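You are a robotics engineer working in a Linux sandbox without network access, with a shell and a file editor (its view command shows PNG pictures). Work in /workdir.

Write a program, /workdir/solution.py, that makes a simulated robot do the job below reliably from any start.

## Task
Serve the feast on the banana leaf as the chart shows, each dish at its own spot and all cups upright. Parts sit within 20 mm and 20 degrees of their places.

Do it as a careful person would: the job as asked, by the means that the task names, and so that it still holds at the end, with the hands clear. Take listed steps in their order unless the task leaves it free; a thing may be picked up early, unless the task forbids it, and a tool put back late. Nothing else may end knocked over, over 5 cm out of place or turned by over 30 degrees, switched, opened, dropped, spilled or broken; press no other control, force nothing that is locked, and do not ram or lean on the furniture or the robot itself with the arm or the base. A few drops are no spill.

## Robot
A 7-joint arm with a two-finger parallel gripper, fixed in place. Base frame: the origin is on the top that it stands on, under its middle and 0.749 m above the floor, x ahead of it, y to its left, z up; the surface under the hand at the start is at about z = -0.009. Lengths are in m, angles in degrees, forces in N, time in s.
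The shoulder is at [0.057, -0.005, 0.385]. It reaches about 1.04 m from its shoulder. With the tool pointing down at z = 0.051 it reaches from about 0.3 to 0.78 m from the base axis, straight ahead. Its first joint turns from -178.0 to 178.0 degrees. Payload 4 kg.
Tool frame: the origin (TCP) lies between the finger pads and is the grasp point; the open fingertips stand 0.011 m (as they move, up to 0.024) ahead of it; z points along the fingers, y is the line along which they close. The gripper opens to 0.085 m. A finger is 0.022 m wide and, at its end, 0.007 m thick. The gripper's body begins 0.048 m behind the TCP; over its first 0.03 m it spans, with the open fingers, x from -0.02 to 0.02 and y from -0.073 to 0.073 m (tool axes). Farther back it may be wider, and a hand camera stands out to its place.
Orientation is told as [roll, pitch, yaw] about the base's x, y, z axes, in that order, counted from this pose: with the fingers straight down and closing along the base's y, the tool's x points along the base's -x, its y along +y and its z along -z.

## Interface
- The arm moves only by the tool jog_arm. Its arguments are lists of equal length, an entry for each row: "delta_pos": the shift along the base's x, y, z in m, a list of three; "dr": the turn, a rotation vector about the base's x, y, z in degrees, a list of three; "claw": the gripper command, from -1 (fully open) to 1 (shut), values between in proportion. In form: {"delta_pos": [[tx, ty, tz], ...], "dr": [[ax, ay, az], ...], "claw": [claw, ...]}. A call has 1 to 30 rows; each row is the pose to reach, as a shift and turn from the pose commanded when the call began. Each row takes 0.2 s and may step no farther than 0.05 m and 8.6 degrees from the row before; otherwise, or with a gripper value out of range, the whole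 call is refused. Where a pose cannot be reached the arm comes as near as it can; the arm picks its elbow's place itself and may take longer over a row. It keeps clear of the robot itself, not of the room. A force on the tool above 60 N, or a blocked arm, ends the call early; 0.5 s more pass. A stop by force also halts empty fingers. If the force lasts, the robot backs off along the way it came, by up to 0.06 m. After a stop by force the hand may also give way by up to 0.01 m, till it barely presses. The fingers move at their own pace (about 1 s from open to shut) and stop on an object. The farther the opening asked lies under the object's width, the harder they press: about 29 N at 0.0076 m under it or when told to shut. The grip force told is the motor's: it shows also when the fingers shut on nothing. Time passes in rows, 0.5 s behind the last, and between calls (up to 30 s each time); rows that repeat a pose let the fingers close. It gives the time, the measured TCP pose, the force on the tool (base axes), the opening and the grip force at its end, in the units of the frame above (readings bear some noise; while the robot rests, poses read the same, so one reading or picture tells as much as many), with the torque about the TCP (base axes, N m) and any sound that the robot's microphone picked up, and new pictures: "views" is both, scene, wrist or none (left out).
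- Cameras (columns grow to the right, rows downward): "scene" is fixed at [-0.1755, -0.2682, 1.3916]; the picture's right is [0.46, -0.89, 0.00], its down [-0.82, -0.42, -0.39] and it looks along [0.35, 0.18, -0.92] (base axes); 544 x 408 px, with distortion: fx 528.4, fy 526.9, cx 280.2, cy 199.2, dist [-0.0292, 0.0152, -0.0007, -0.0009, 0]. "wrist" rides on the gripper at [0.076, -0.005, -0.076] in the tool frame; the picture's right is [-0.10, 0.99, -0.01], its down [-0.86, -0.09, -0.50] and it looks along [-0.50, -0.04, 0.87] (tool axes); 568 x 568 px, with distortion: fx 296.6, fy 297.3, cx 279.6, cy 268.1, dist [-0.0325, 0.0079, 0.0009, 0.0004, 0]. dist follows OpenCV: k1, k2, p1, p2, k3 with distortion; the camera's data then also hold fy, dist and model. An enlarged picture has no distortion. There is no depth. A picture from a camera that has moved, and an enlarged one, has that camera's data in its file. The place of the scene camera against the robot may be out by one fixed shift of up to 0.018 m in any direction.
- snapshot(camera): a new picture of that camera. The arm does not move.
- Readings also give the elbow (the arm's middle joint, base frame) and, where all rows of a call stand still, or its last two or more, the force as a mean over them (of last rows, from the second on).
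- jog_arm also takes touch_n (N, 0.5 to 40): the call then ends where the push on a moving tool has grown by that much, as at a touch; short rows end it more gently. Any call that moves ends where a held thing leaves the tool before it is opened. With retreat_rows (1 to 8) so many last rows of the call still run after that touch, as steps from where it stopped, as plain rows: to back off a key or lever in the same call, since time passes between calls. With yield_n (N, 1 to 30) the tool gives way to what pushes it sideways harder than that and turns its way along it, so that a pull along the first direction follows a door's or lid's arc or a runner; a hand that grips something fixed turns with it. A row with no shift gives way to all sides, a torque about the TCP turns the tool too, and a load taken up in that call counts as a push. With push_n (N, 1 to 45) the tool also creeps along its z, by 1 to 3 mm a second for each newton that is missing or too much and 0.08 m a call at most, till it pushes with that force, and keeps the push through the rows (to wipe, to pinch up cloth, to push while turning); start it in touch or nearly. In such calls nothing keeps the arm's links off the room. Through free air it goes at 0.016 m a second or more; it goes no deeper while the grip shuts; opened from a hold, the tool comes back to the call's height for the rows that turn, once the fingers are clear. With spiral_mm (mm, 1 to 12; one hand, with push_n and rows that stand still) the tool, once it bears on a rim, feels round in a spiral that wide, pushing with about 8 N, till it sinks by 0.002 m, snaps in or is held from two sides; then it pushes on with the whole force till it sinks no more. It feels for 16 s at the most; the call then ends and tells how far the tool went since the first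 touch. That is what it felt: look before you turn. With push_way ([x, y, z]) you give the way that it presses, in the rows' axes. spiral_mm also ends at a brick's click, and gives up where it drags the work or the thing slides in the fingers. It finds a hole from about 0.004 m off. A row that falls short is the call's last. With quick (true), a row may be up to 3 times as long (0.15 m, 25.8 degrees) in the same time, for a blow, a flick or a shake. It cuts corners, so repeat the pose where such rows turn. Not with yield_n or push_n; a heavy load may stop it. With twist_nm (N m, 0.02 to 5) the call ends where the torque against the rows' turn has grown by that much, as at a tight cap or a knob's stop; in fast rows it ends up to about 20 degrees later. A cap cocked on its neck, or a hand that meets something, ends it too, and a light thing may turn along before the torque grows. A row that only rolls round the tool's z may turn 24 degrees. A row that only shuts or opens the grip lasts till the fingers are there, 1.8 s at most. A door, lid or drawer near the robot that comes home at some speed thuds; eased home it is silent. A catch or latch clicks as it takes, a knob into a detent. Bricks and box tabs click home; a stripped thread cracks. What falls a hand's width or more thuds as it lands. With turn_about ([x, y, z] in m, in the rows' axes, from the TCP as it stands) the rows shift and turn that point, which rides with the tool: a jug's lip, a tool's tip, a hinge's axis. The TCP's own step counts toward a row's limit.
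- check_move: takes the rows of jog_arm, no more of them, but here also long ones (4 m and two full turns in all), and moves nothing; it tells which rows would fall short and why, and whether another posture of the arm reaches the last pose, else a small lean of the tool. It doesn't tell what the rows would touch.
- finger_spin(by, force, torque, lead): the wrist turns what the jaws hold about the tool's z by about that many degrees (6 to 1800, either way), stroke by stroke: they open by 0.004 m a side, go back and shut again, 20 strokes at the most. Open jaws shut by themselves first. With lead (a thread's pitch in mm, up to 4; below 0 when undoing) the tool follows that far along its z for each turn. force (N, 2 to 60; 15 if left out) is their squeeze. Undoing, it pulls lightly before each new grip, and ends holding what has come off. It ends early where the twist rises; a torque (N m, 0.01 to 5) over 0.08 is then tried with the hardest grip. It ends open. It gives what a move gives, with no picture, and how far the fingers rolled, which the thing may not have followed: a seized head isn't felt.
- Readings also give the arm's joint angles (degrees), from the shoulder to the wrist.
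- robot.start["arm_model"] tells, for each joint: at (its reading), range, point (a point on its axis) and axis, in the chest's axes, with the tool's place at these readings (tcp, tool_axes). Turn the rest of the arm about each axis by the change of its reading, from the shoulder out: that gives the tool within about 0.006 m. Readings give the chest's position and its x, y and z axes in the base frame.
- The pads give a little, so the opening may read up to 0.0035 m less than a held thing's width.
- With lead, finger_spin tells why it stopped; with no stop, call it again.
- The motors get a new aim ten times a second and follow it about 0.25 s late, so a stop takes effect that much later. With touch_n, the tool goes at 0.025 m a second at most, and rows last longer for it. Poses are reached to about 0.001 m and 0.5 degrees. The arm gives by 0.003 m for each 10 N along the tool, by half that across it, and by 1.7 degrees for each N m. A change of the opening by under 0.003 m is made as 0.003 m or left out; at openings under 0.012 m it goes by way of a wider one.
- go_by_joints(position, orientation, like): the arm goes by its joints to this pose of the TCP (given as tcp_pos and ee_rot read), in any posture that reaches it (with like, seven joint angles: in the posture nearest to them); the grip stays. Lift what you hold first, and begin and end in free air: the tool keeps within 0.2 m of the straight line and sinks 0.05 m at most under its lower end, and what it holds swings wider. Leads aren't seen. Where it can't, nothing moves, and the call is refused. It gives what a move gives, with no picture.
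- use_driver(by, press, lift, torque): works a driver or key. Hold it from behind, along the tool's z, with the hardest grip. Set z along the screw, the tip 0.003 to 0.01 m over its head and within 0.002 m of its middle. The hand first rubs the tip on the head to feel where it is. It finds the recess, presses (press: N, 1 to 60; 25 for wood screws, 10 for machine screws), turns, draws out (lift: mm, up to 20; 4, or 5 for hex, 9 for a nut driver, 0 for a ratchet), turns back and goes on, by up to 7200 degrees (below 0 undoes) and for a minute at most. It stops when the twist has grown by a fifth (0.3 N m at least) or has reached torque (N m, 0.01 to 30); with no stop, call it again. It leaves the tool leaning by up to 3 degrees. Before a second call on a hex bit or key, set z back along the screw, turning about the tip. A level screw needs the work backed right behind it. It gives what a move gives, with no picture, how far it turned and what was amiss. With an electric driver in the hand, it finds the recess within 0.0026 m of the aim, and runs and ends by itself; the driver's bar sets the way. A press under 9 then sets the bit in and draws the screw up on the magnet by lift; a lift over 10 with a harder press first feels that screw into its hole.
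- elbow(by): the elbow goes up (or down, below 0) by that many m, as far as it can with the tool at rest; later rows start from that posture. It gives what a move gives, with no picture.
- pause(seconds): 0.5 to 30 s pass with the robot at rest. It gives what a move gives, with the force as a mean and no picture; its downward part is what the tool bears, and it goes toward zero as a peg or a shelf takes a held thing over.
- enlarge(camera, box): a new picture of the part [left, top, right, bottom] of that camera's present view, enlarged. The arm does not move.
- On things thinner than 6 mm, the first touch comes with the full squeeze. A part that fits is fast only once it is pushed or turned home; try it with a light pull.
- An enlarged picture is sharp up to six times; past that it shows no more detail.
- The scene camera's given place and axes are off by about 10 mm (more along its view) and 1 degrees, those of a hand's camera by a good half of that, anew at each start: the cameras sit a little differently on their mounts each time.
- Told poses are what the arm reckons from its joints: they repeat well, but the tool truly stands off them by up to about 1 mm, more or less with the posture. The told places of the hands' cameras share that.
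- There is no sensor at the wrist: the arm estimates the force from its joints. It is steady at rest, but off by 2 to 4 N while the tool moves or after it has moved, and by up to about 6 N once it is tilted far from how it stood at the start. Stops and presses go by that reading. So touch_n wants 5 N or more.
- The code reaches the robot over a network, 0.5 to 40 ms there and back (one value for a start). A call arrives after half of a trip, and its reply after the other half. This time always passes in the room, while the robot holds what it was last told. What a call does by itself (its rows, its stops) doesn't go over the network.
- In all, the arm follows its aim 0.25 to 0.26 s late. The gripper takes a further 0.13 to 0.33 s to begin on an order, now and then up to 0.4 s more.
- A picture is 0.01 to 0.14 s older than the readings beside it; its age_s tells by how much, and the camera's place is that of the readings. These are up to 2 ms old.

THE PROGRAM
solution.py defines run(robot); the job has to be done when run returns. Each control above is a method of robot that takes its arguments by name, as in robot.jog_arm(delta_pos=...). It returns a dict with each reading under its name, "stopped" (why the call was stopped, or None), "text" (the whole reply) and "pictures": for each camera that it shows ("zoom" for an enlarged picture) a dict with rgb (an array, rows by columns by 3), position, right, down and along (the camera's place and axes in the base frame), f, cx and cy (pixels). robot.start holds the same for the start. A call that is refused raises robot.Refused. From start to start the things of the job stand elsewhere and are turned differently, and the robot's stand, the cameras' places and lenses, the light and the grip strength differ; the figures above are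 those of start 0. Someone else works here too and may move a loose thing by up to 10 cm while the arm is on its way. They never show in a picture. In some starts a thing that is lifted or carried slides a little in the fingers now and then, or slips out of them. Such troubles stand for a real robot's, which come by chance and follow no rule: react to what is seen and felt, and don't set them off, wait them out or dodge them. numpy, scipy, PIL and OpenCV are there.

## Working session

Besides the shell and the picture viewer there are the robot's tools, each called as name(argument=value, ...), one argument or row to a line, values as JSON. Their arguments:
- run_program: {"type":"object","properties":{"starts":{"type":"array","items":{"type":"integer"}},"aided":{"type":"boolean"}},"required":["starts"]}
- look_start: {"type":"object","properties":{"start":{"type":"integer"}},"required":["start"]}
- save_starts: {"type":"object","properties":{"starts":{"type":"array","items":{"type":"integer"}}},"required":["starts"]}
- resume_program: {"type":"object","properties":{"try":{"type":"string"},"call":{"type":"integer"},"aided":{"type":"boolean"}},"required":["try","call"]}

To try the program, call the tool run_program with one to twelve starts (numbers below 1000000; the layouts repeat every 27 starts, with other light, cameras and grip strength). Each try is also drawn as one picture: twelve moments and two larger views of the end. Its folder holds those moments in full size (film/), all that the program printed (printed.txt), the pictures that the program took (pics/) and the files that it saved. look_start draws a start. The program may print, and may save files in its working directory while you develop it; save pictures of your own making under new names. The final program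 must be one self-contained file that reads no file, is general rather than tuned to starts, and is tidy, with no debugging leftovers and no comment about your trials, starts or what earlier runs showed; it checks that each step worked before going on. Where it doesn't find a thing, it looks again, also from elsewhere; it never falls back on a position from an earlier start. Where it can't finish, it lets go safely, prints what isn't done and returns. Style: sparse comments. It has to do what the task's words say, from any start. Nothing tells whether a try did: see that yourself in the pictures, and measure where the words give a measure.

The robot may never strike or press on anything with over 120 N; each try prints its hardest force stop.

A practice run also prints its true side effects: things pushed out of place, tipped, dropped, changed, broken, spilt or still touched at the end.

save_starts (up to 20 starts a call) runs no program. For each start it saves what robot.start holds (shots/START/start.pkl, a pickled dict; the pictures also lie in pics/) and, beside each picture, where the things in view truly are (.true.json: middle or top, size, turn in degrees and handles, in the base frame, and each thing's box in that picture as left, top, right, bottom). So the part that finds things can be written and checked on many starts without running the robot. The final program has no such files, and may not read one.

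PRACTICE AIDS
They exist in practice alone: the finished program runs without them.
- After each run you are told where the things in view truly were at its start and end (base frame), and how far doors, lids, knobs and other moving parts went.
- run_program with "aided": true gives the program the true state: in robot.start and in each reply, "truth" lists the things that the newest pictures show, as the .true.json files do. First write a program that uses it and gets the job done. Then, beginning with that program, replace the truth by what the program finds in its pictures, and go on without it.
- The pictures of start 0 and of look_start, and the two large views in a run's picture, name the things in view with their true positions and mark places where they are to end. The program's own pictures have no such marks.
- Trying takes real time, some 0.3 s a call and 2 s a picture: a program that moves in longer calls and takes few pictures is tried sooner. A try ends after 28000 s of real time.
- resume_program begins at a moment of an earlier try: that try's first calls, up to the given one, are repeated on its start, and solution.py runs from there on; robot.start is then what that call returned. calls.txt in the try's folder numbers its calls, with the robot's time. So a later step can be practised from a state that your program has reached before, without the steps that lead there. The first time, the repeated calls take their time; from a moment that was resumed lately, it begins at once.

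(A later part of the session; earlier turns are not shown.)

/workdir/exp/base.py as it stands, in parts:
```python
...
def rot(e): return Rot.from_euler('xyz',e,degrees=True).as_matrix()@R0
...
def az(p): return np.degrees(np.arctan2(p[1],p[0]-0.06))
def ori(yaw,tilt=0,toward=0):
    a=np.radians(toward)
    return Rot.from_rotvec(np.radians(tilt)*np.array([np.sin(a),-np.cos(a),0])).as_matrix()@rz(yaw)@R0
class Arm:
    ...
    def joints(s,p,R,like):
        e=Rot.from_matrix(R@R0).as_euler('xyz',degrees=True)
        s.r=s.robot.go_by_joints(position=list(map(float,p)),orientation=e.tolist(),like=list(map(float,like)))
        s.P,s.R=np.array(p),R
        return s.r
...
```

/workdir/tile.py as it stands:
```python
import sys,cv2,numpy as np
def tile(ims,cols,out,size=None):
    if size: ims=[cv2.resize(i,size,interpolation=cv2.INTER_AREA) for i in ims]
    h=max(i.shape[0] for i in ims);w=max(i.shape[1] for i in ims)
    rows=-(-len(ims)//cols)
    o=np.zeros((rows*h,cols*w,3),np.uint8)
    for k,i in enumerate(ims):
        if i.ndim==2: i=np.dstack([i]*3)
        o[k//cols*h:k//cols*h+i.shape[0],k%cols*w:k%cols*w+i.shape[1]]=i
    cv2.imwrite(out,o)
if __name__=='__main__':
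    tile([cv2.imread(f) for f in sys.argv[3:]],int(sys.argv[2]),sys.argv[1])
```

```bash
cd /workdir; d=$(ls -d runs/* | tail -1); echo $d; ls $d/pics | grep png | tr '\n' ' '; python3 -c "
from tile import *
import glob
tile([cv2.imread(f) for f in sorted(glob.glob('$d/pics/*wrist.png'))[1:]],4,'tmp/t.png',(400,400))"
```

```text
runs/007_start27
000_scene.png 000_wrist.png 004_wrist.png 005_wrist.png 006_wrist.png 008_wrist.png 009_wrist.png 011_wrist.png 012_wrist.png 014_wrist.png 015_wrist.png 016_wrist.png 018_wrist.png 019_wrist.png 020_wrist.png 022_wrist.png 023_wrist.png 024_wrist.png 
```

View /workdir/tmp/t.png

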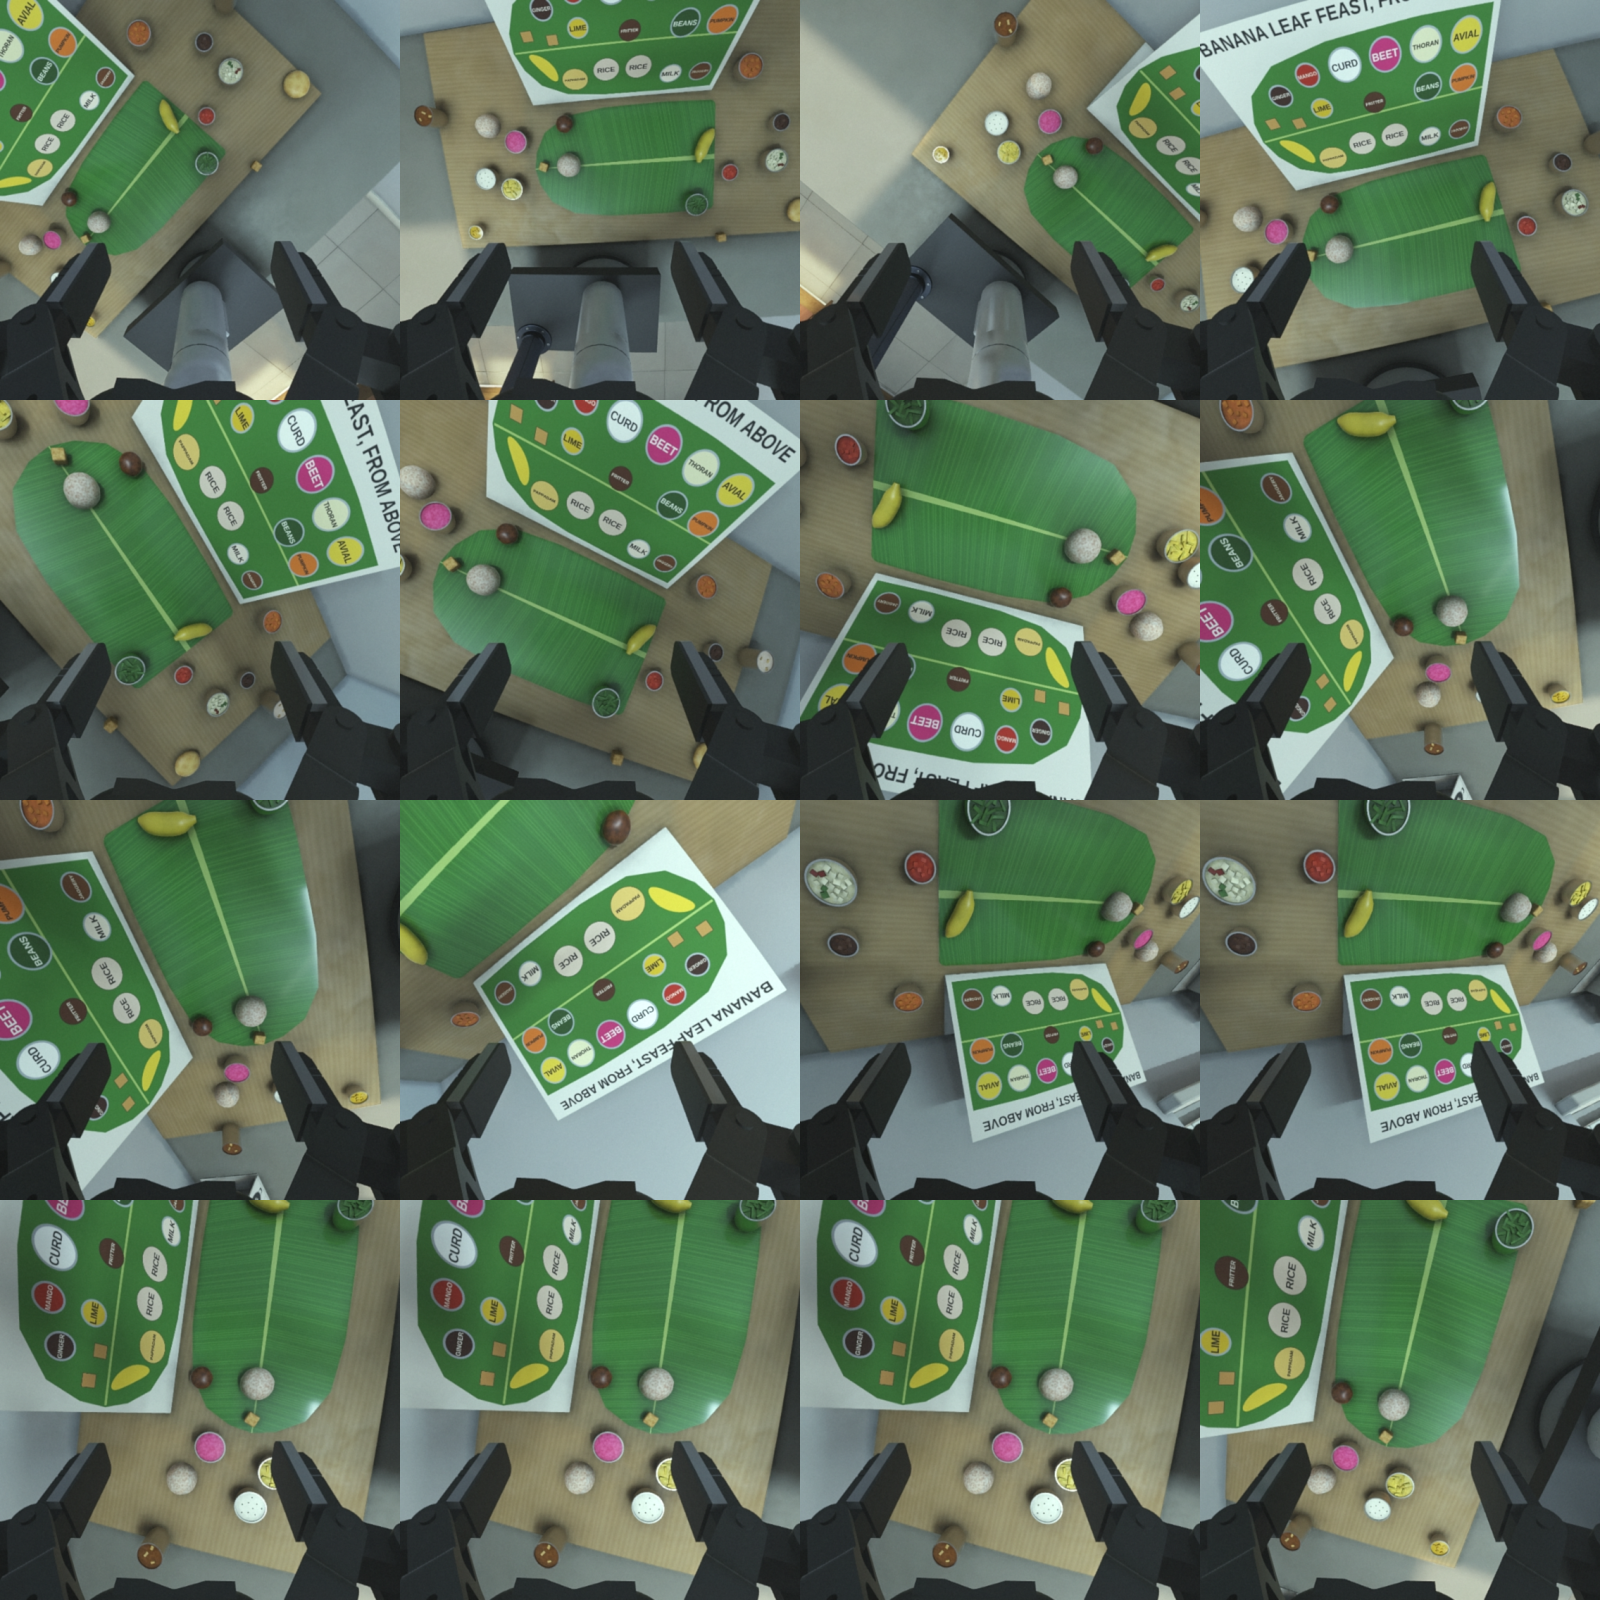

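```bash
cd /workdir; mkdir -p src; cat > dev.py <<'E'
import json,glob,cv2,numpy as np,os
from tile import tile
np.set_printoptions(precision=4,suppress=True,linewidth=200)
def load(f):
    d=json.load(open(f[:-4]+'.json'))
    d={k:(np.array(v) if isinstance(v,list) else v) for k,v in d.items()}
    d['rgb']=cv2.imread(f)[...,::-1].copy()
    return d
def pics(run,kind='wrist'):
    return [load(f) for f in sorted(glob.glob(f'{run}/pics/*{kind}.png'))]
def truth(s):
    return json.load(open(f'/workdir/shots/{s%27}/pics/000_scene.true.json'))['things']
E
cat > tmp/cal.py <<'E'
import sys;sys.path.insert(0,'/workdir')
from dev import *
from scipy.optimize import least_squares
from scipy.spatial.transform import Rotation as Rot
import time,pickle
P=pics('runs/007_start27')[1:12]
def K(p): return np.array([[p['f'],0,p['cx']],[0,p.get('fy',p['f']),p['cy']],[0,0,1]])
def AXs(p): return np.c_[p['right'],p['down'],p['along']]
sift=cv2.SIFT_create(1500,enable_precise_upscale=True,contrastThreshold=0.02)
F=[]
t0=time.time()
for p in P:
    m=np.zeros((568,568),np.uint8);m[:320]=1;m[:480,180:360]=1
    k,d=sift.detectAndCompute(cv2.cvtColor(p['rgb'],cv2.COLOR_RGB2GRAY),m)
    F.append((np.array([a.pt for a in k]),d))
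M=[]
for i in range(len(P)):
    for j in range(i):
        for a,b in cv2.BFMatcher().knnMatch(F[i][1],F[j][1],k=2):
            if a.distance<0.75*b.distance: M.append((i,j,*F[i][0][a.queryIdx],*F[j][0][a.trainIdx]))
M=np.array(M);print(len(M),time.time()-t0)
I=M[:,0].astype(int);J=M[:,1].astype(int)
C=np.array([p['position'] for p in P]);A=np.array([AXs(p) for p in P])
def norm(px,x):
    k=K(P[0]);k[0,2]+=x[6];k[1,2]+=x[7];k[0,0]+=x[8];k[1,1]+=x[8]
    u=cv2.undistortPoints(px.reshape(-1,1,2).copy(),k,P[0]['dist']).reshape(-1,2);u=np.c_[u,np.ones(len(u))];return u/np.linalg.norm(u,axis=1,keepdims=True)
def res(x,full=False):
    x=np.r_[x,np.zeros(9-len(x))]
    c=C+A@x[:3];a=A@Rot.from_rotvec(x[3:6]).as_matrix()
    d1=np.einsum('nij,nj->ni',a[I],norm(M[:,2:4],x));d2=np.einsum('nij,nj->ni',a[J],norm(M[:,4:6],x))
    b=c[J]-c[I]
    return 300*np.sum(np.cross(d1,d2)*b,1)/np.sqrt(np.sum(np.cross(b,d1)**2+np.cross(b,d2)**2,1))
ok=np.abs(res(np.zeros(6)))<12;M,I,J=M[ok],I[ok],J[ok];print(ok.sum(),np.median(np.abs(res(np.zeros(6)))))
for n in (9,6):
    r=least_squares(res,np.zeros(n),loss='soft_l1',f_scale=0.3,x_scale='jac');r=least_squares(res,r.x,loss='cauchy',f_scale=0.4,x_scale='jac');print(r.x[:3]*1000,np.degrees(r.x[3:6]),r.x[6:],np.median(np.abs(r.fun)))
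x=r.x
for p in P:
    a=AXs(p);p['position']=p['position']+a@x[:3];a=a@Rot.from_rotvec(x[3:6]).as_matrix();p['right'],p['down'],p['along']=a.T
pickle.dump(P,open('tmp/P.pkl','wb'))
def proj(p,X):
    return cv2.projectPoints((np.array(X).reshape(-1,3)-p['position'])@AXs(p),np.zeros(3),np.zeros(3),K(p),p['dist'])[0].reshape(-1,2)
ims=[]
for p in [P[i] for i in (1,4,6,10)]:
    im=cv2.resize(p['rgb'][...,::-1],None,fx=1.5,fy=1.5,interpolation=cv2.INTER_CUBIC)
    for t in truth(0)[:11]:
        a=np.linspace(0,6.28,20);r_=t['size'][0]/2
        for q in proj(p,np.c_[t['centre'][0]+r_*np.cos(a),t['centre'][1]+r_*np.sin(a),a*0+t['foot_top_z'][1]]):
            if abs(q).max()<1000:cv2.circle(im,tuple((((q+.5)*1.5-.5)*16).astype(int)),10,(0,0,255),-1,cv2.LINE_AA,4)
    ims.append(im[:600])
tile(ims,2,'tmp/t.png')
E
python3 tmp/cal.py
```

```text
7137 0.8618221282958984
5443 2.065025600309405
[ 5.7762  0.5707 -3.8523] [-0.5281 -0.0492 -0.123 ] [-0.7108 -0.0721  0.4917] 0.19866077537471458
[ 6.1743  0.5693 -3.2667] [-0.5384  0.0098 -0.1277] [] 0.2047883697796245
```

View /workdir/tmp/t.png

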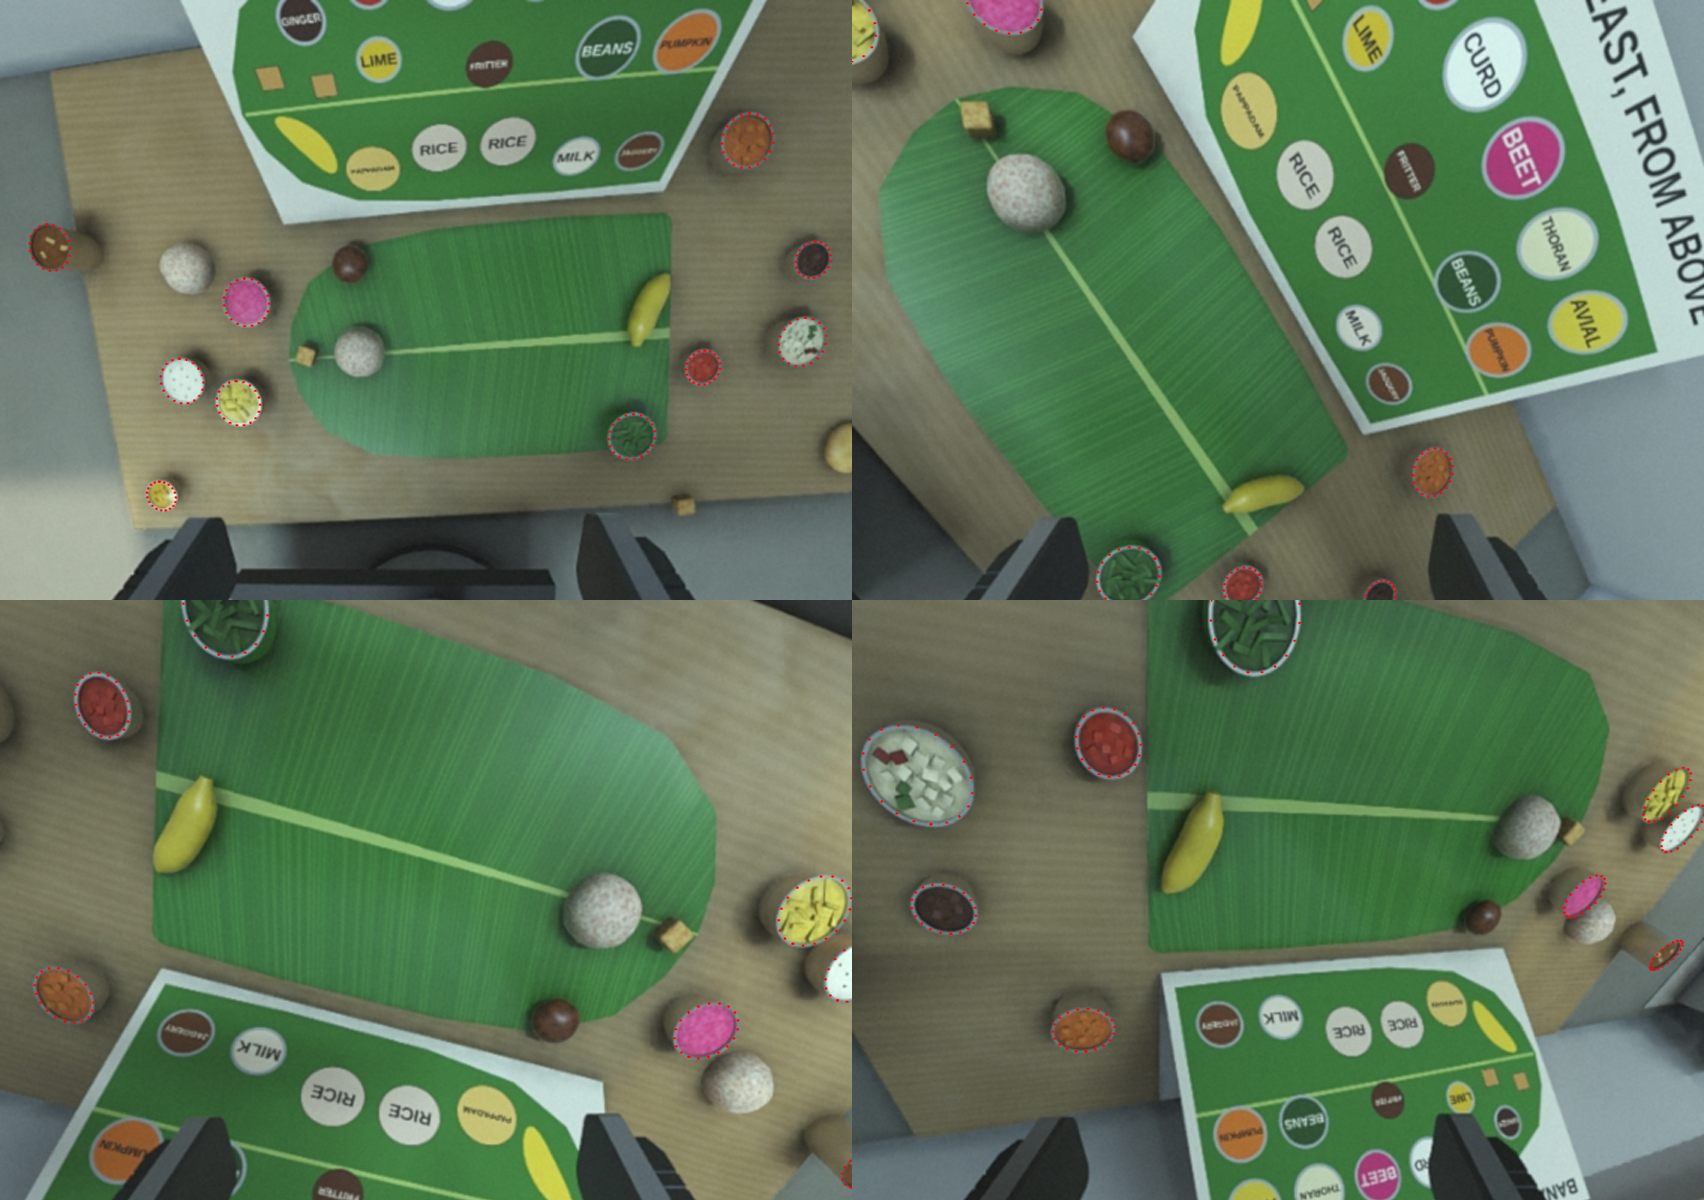

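```bash
cd /workdir; cat >> tmp/cal.py <<'E'
good=np.abs(r.fun)<0.6
C=np.array([p['position'] for p in P]);A=np.array([AXs(p) for p in P]);z=np.zeros(9)
d1=np.einsum('nij,nj->ni',A[I],norm(M[:,2:4],z));d2=np.einsum('nij,nj->ni',A[J],norm(M[:,4:6],z));b=C[J]-C[I]
n=np.cross(d1,d2);nn=np.sum(n*n,1);good&=nn>0.04
X=(C[I]+d1*(np.sum(np.cross(b,d2)*n,1)/nn)[:,None])[good]
print(len(X),np.histogram(X[:,2],np.arange(-0.01,0.03,0.002)))
Y=X[(X[:,2]>0.06)&(X[:,2]<0.3)]
r=least_squares(lambda w:Y[:,:2]@w[:2]+w[2]-Y[:,2],[1,0,0],loss='soft_l1',f_scale=0.001);w=r.x
print(w,np.degrees(np.arctan(np.hypot(*w[:2]))),np.degrees(np.arctan2(w[1],w[0])),np.median(abs(r.fun)))
def warp(p,o,u,v,W,H,s):
    g=o+np.arange(W)[None,:,None]*u*s+np.arange(H)[:,None,None]*v*s
    q=proj(p,g).reshape(H,W,2).astype(np.float32)
    return cv2.remap(p['rgb'][...,::-1],q,None,cv2.INTER_CUBIC)
f=np.r_[w[:2],0]/np.hypot(*w[:2]);u=np.cross(f,[0,0,1]);up=f+[0,0,np.hypot(*w[:2])];up/=np.linalg.norm(up)
o=f*(0.003-w[2])/np.hypot(*w[:2])+[0,0,0.003];print(o,u,f)
ims=[warp(P[3],o-0.27*u+0.36*up,u,-up,840,640,0.0006),warp(P[1],o-0.27*u+0.05*f+[0,0,0.002],u,-f,840,640,0.0006)]
ims.append(warp(P[1],np.array([0.25,0.42,0.1]),np.array([0,-1,0]),np.array([-1,0,0]),840,500,0.001))
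ims.append(warp(pics('runs/004_start0')[2],np.array([0.25,0.42,0.1]),np.array([0,-1,0]),np.array([-1,0,0]),840,500,0.001))
for im in ims:
    im[::100,::4]=255;im[::4,::100]=255
tile(ims,2,'tmp/t.png')
E
python3 tmp/cal.py
```

```text
7137 0.8151693344116211
5443 2.065025600309405
[ 5.7762  0.5707 -3.8523] [-0.5281 -0.0492 -0.123 ] [-0.7108 -0.0721  0.4917] 0.19866077537471458
[ 6.1743  0.5693 -3.2667] [-0.5384  0.0098 -0.1277] [] 0.2047883697796245
1996 (array([ 1,  0,  1,  3,  3,  9, 34, 36, 12,  7,  4,  3,  6,  9, 15, 25, 14, 13, 11]), array([-0.01 , -0.008, -0.006, -0.004, -0.002,  0.   ,  0.002,  0.004,  0.006,  0.008,  0.01 ,  0.012,  0.014,  0.016,  0.018,  0.02 ,  0.022,  0.024,  0.026,  0.028]))
[ 1.7057  0.0738 -0.86  ] 59.641990062935136 2.4779434666555975 0.0017053669592884818
[0.505  0.0219 0.003 ] [ 0.0432 -0.9991  0.    ] [0.9991 0.0432 0.    ]
```

View /workdir/tmp/t.png

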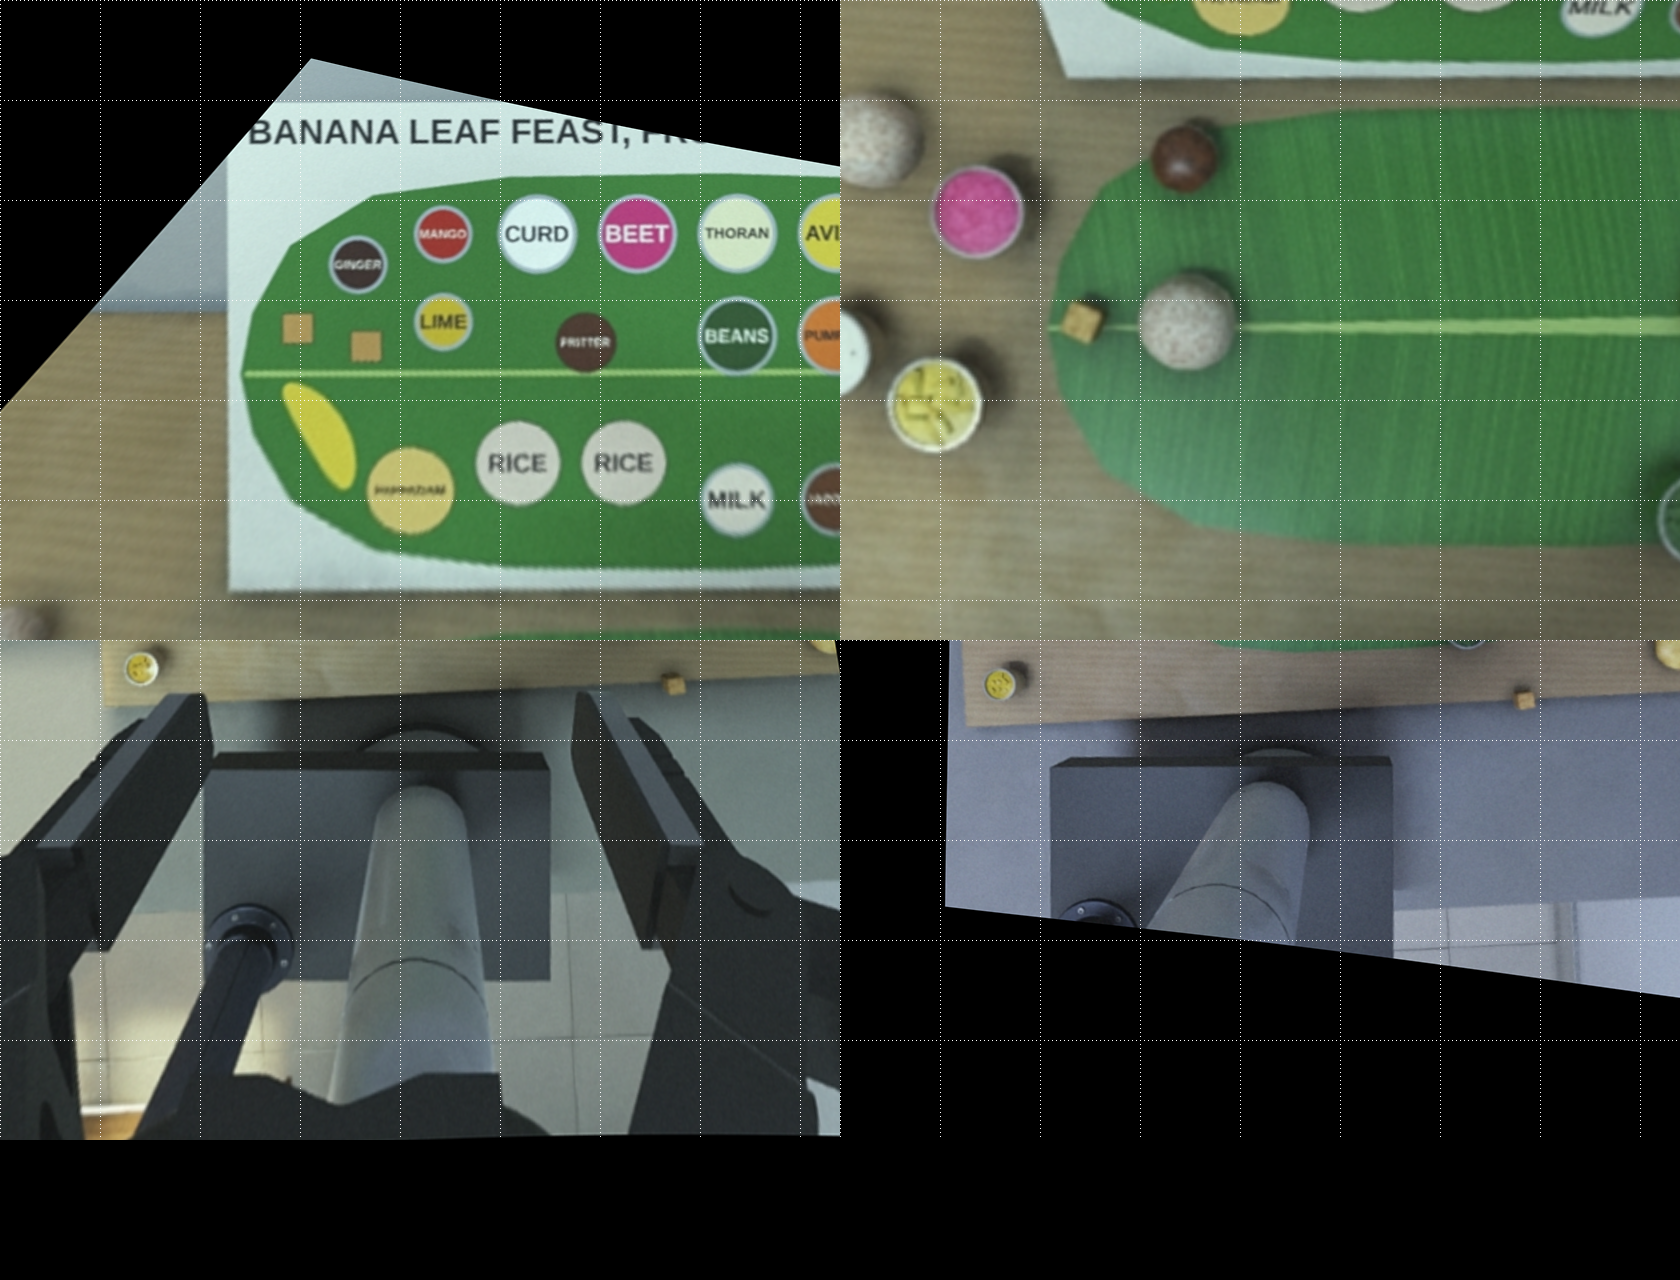

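```bash
cd /workdir
cat > tmp/ik.py <<'E'
import sys;sys.path.insert(0,'/workdir')
from dev import *
exec(open('exp/base.py').read())
st=pickle.load(open('shots/0/start.pkl','rb'));m=st['arm_model']
Pt=np.array(m['point'])+st['chest position'];Ax=np.array(m['axis']);Ax/=np.linalg.norm(Ax,axis=1,keepdims=True);t0=np.array(m['tcp'])+st['chest position'];Rt=np.array(m['tool_axes']).T;q0=np.radians(m['at'])
def fk(q):
    R=np.eye(3);t=np.zeros(3);ps=[];axs=[]
    for i in range(7):
        ps.append(R@Pt[i]+t);axs.append(R@Ax[i])
        Q=cv2.Rodrigues(Ax[i]*(q[i]-q0[i]))[0]
        t=t+R@(Pt[i]-Q@Pt[i]);R=R@Q
    return R@t0+t,R@Rt,np.array(ps),np.array(axs)
def step(q,p,R,lam=0.02,n=4):
    for _ in range(n):
        t,Q,ps,axs=fk(q)
        e=np.r_[p-t,cv2.Rodrigues(R@Q.T)[0].ravel()]
        J=np.c_[np.cross(axs,t-ps),axs].T
        q=q+J.T@np.linalg.solve(J@J.T+lam**2*np.eye(6),e)
    return q
def go(q,p,R):
    t,Q,_,_=fk(q);rv=cv2.Rodrigues(R@Q.T)[0].ravel();p=np.array(p)
    for a in np.linspace(0,1,40): q=step(q,t+(p-t)*a,cv2.Rodrigues(rv*a)[0]@Q)
    return q
q=np.radians([-3.9, 9.7, -3.8, 117.5, 0.5, 52.9, -0.2]);print(fk(q)[:2])
T=truth(0)
obs={0:[-47, 49, 10, 95, -13, 37, 11],8:[51, 42, -22, 124, 43, 22, -41],9:[30, 59, -26, 76, 28, 51, -19],11:[-6, 41, -27, 132, 61, 20, 30],13:[-72, 50, -3, 90, 4, 39, -3],14:[-13, 48, -36, 114, 51, 34, 43],15:[9, 40, -20, 129, 47, 18, -3]}
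for i in (0,8,9,11,13,14,15):
    c=T[i]['centre'];a=az(c);R=ori(a+180)
    if i in(11,14): R=ori(a+270)
    if i==15: R=ori(-22+270)
    t,Q,_,_=fk(q);q=go(q,[t[0],t[1],0.2],Q);q=go(q,[c[0],c[1],0.2],R);q=go(q,[c[0],c[1],0.1],R);print(np.degrees(q).round(),obs[i])
E
python3 tmp/ik.py
```

```text
(array([ 0.3798, -0.0006,  0.3002]), array([[ 1.    , -0.001 , -0.0015],
       [-0.0009, -1.    ,  0.0042],
       [-0.0015, -0.0042, -1.    ]]))
[-47.  49.  10.  95. -13.  37.  11.] [-47, 49, 10, 95, -13, 37, 11]
[ 58.  40. -14. 124.  29.  18. -28.] [51, 42, -22, 124, 43, 22, -41]
[ 35.  57. -15.  77.  17.  49. -12.] [30, 59, -26, 76, 28, 51, -19]
[  2.  39. -16. 132.  46.  14.  44.] [-6, 41, -27, 132, 61, 20, 30]
[-65.  50.   8.  91. -10.  40.   8.] [-72, 50, -3, 90, 4, 39, -3]
[ -6.  45. -25. 114.  39.  29.  54.] [-13, 48, -36, 114, 51, 34, 43]
[ 15.  39. -12. 129.  32.  15.  12.] [9, 40, -20, 129, 47, 18, -3]
```

```bash
cd /workdir; cat >> tmp/ik.py <<'E'
def step(q,p,R,lam,wr,n=30):
    W=np.array([1,1,1,wr,wr,wr])
    for _ in range(n):
        t,Q,ps,axs=fk(q)
        e=np.r_[p-t,cv2.Rodrigues(R@Q.T)[0].ravel()]*W
        if np.abs(e).max()<1e-4: break
        J=np.c_[np.cross(axs,t-ps),axs].T*W[:,None]
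        q=q+J.T@np.linalg.solve(J@J.T+lam**2*np.eye(6),e)
        q=np.clip(q,*np.radians(m['range']).T)
    return q
def go(q,p,R,*k):
    t,Q,_,_=fk(q);rv=cv2.Rodrigues(R@Q.T)[0].ravel();p=np.array(p)
    n=int(max(np.linalg.norm(p-t)/0.045,np.degrees(np.linalg.norm(rv))/8))+1
    for a in np.linspace(0,1,n+1): q=step(q,t+(p-t)*a,cv2.Rodrigues(rv*a)[0]@Q,*k);mx.append(q[3])
    return q
for lam in(0.003,0.03,0.1):
  for wr in (0.2,1):
    q=np.radians([-3.9, 9.7, -3.8, 117.5, 0.5, 52.9, -0.2]);E=[];mx=[]
    for i in (0,8,9,11,13,14,15):
        c=T[i]['centre'];a=az(c);R=ori(a+180)
        if i in(11,14): R=ori(a+270)
        if i==15: R=ori(-22+270)
        k=(lam,wr)
        t,Q,_,_=fk(q);q=go(q,[t[0],t[1],0.2],Q,*k);q=go(q,[c[0],c[1],0.2],R,*k);q=go(q,[c[0],c[1],0.1],R,*k);E.append(abs(np.degrees(q)-obs[i]).max());q=np.radians(obs[i])
    print(lam,wr,np.round(E),np.degrees(max(mx)))
E
python3 tmp/ik.py | tail -6
```

```text
0.003 0.2 [ 0. 14.  1.  1.  1.  1.  1.] 145.0
0.003 1 [ 0. 14.  1.  1.  1.  1.  1.] 145.0
0.03 0.2 [ 0. 14.  1.  1.  1.  1.  1.] 145.0
0.03 1 [ 0. 14.  1.  1.  1.  1.  1.] 145.0
0.1 0.2 [ 0. 15.  1.  1.  2.  1.  1.] 145.0
0.1 1 [ 0. 14.  1.  1.  1.  1.  1.] 145.0
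```

```bash
cd /workdir; df -h . | tail -1
cat > exp/e3.py <<'E'
def run(robot):
    A=Arm(robot);log=[]
    sc=robot.start['pictures']['scene']
    P=np.array([0.1,0.45,0.33])
    A.go([0.3,0.3,0.4])
    d=sc['position']-P;a=np.degrees(np.arctan2(d[1],d[0]))
    A.joints(P,ori(a+180),[85,20,0,100,0,60,90])
    for yaw,w in((a+180,0.085),(a+180,0.03),(a+90,0.03)):
        A.go(P,ori(yaw),w=w,hold=6)
        for c,h in((P+[0,0,0.13],0.2),(P+[0,0,0.04],0.085)):
            e=c-sc['position'];z=e@sc['along'];u=sc['cx']+sc['f']*(e@sc['right'])/z;v=sc['cy']+sc['f']*(e@sc['down'])/z;s=h*sc['f']/z
            r=robot.enlarge(camera='scene',box=[int(u-s),int(max(0,v-s)),int(u+s),int(v+s)]);log.append((A.r,r['pictures']['zoom']))
    r=robot.jog_arm(delta_pos=[[0,0.045*i,0] for i in range(1,12)],dr=[[0,0,0]]*11,claw=[-1]*11);print(r['text'],list(r))
    r=robot.snapshot(camera='wrist');print(r['text'],list(r))
    print(robot.check_move(delta_pos=[[0,-0.1,0]],dr=[[0,0,0]],claw=[-1]))
    pickle.dump(log,open('log.pkl','wb'))
E
cat exp/base.py exp/e3.py > solution.py
```

```text
/dev/vda        252G  1.6G   80G   2% /
```

run_program(
  starts=[2],
)

```text
start 2: the program crashed; ended at 6 s after 4 calls; force stops 0; side effects: none; picture: runs/008_start2/film.png
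truly, at the start (base frame, m): thoran cup middle [0.521, -0.171, 0.017], turned 115.0 degrees; curd relish cup middle [0.303, 0.339, 0.019], turned -13.0 degrees; beetroot relish cup middle [0.522, 0.1, 0.019], turned -87.0 degrees; avial cup middle [0.054, 0.313, 0.017], turned -25.0 degrees; fried bean cup middle [0.36, -0.154, 0.017], turned 161.0 degrees; pumpkin curry cup middle [0.7, 0.038, 0.017], turned 59.0 degrees; ginger pickle cup middle [-0.056, 0.324, 0.015], turned 18.0 degrees; mango pickle cup middle [0.585, -0.072, 0.015], turned 110.0 degrees; lime pickle cup middle [-0.005, 0.36, 0.015], turned 61.0 degrees; jaggery payasam tumbler middle [0.182, 0.406, 0.03], turned 5.0 degrees; milk payasam tumbler middle [0.423, 0.065, 0.031], turned 156.0 degrees; red rice mound middle [0.169, 0.472, 0.021], turned 43.0 degrees; red rice mound middle [0.326, 0.209, 0.023], turned -132.0 degrees; small pappadam middle [0.141, 0.343, 0.012], turned -18.0 degrees; rice fritter middle [0.433, -0.033, 0.017], turned -165.0 degrees; jaggery banana chunk middle [0.112, 0.429, 0.012], turned -171.0 degrees
truly, at the end (base frame, m): thoran cup middle [0.521, -0.171, 0.017], turned 115.0 degrees; curd relish cup middle [0.303, 0.339, 0.019], turned -13.0 degrees; beetroot relish cup middle [0.522, 0.1, 0.019], turned -87.0 degrees; avial cup middle [0.054, 0.313, 0.017], turned -25.0 degrees; fried bean cup middle [0.36, -0.154, 0.017], turned 161.0 degrees; pumpkin curry cup middle [0.7, 0.038, 0.017], turned 59.0 degrees; ginger pickle cup middle [-0.056, 0.324, 0.015], turned 18.0 degrees; mango pickle cup middle [0.585, -0.072, 0.015], turned 110.0 degrees; lime pickle cup middle [-0.005, 0.36, 0.015], turned 61.0 degrees; jaggery payasam tumbler middle [0.182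, 0.406, 0.03], turned 5.0 degrees; milk payasam tumbler middle [0.423, 0.065, 0.031], turned 156.0 degrees; red rice mound middle [0.169, 0.472, 0.021], turned 43.0 degrees; red rice mound middle [0.326, 0.209, 0.023], turned -132.0 degrees; small pappadam middle [0.141, 0.343, 0.012], turned -18.0 degrees; rice fritter middle [0.433, -0.033, 0.017], turned -165.0 degrees; jaggery banana chunk middle [0.112, 0.429, 0.012], turned -171.0 degrees
Traceback (most recent call last):
  File "solution.py", line 45, in run
    r=robot.enlarge(camera='scene',box=[int(u-s),int(max(0,v-s)),int(u+s),int(v+s)]);log.append((A.r,r['pictures']['zoom']))
Refused: -31 is not a number from 0 to 544
```

```bash
cd /workdir; d=$(ls -d runs/* | tail -1); cat > tmp/g.py <<E
import sys;sys.path.insert(0,'/workdir')
from dev import *
exec(open('exp/base.py').read())
L=pickle.load(open('$d/log.pkl','rb'));ims=[]
for k,(r,p) in enumerate(L):
    R=rot(r['ee_rot']);u=R[:,1] if k<4 else R[:,0];s=(0.0008,0.0004)[k%2]
    g=np.array(r['tcp_pos'])+(np.arange(500)-250)[None,:,None]*u*s+(np.arange(500)-(450,400)[k%2])[:,None,None]*R[:,2]*s-p['position']
    z=g@p['along'];q=np.dstack([p['cx']+p['f']*(g@p['right'])/z,p['cy']+p['f']*(g@p['down'])/z]).astype(np.float32)
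    im=cv2.remap(p['rgb'][...,::-1],q,None,cv2.INTER_CUBIC);im=(255*(im/255)**0.6).astype(np.uint8)
    im[::50,::4]=(0,0,255);im[::4,::50]=(0,0,255);ims.append(im)
tile(ims[::2]+ims[1::2],3,'tmp/t.png')
E
python3 tmp/g.py
```

```text
Traceback (most recent call last):
  File "/workdir/tmp/g.py", line 4, in <module>
    L=pickle.load(open('runs/008_start2/log.pkl','rb'));ims=[]
                  ~~~~^^^^^^^^^^^^^^^^^^^^^^^^^^^^^^^^
FileNotFoundError: [Errno 2] No such file or directory: 'runs/008_start2/log.pkl'
```

View /workdir/tmp/t.png

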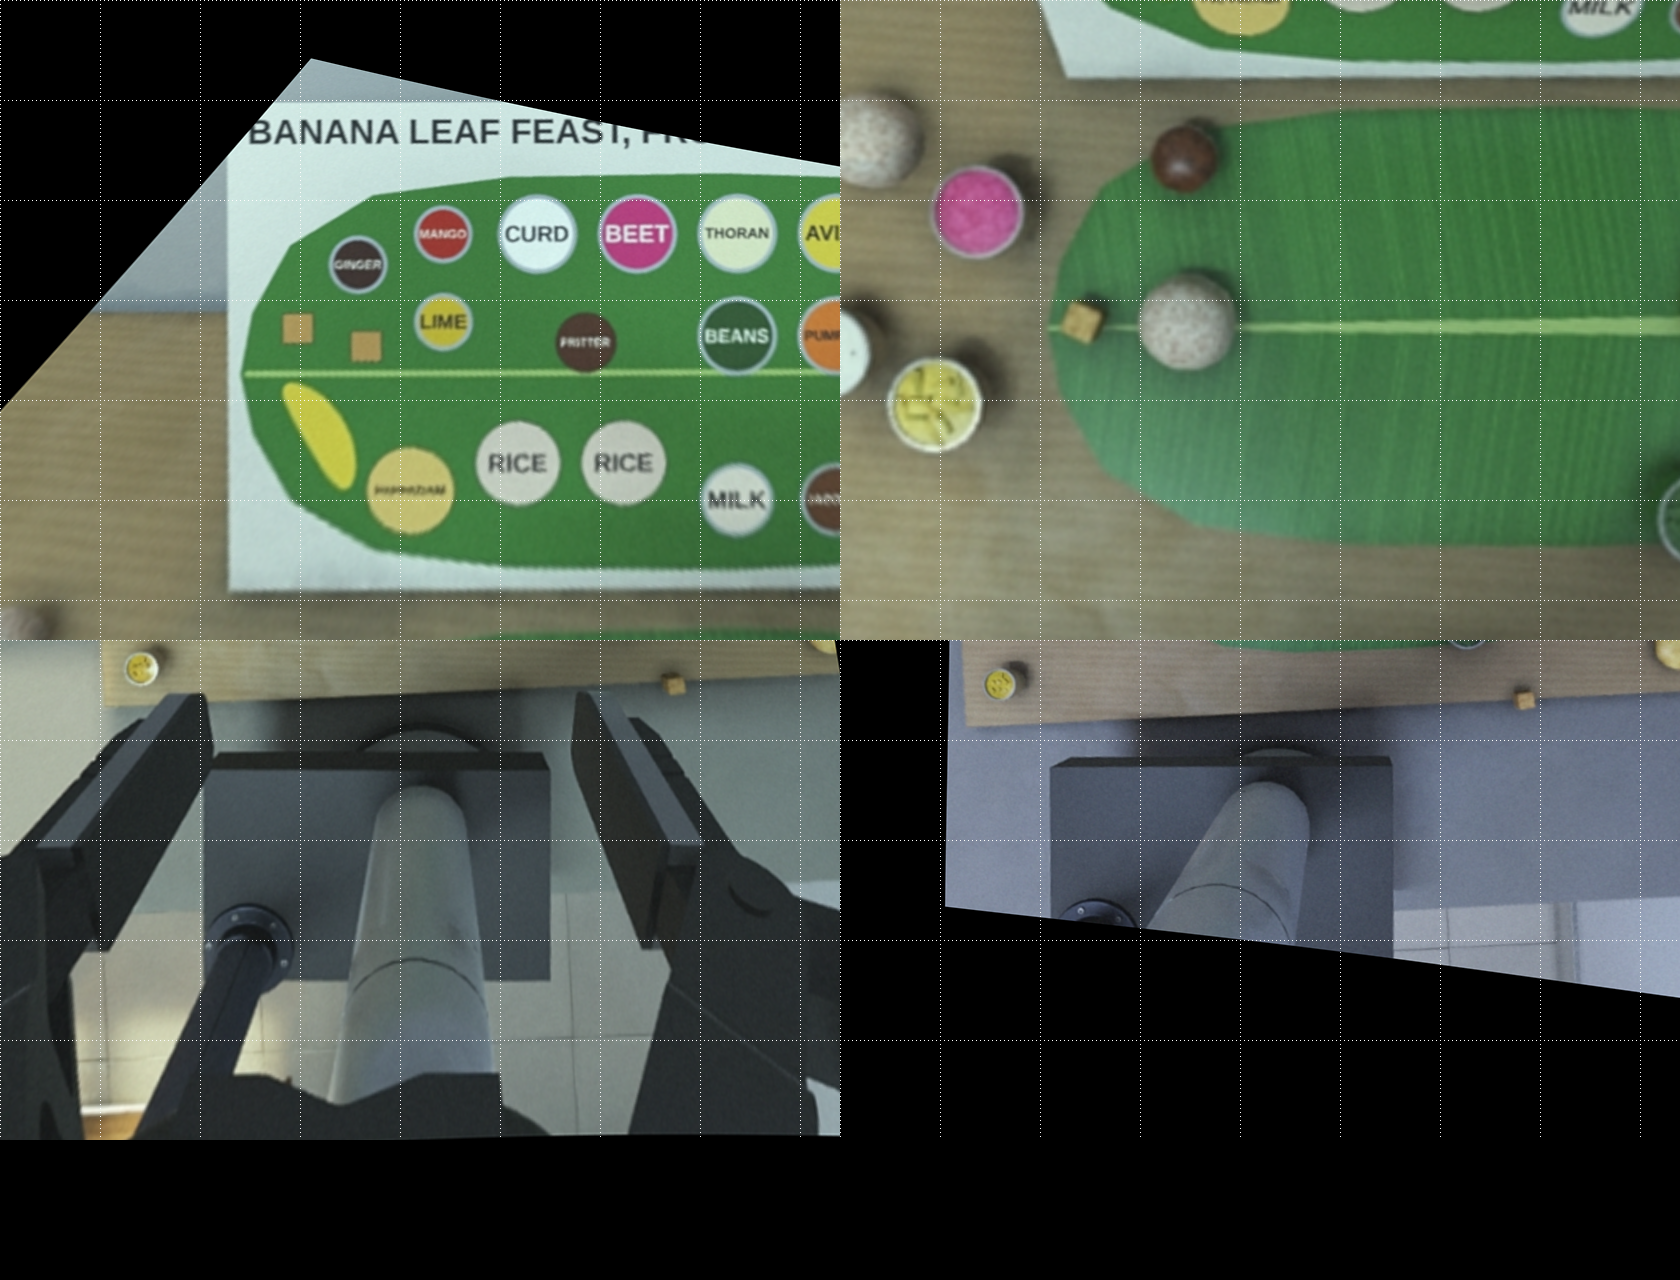

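```bash
cd /workdir; sed -i 's/box=\[int(u-s)/box=[int(max(0,u-s))/; s/P=np.array(\[0.1,0.45,0.33\])/P=np.array([0.16,0.38,0.25])/; s/\[85,20,0,100,0,60,90\]/[75,20,0,100,0,60,90]/' exp/e3.py; cat exp/base.py exp/e3.py > solution.py
```

```text
(no output)
```

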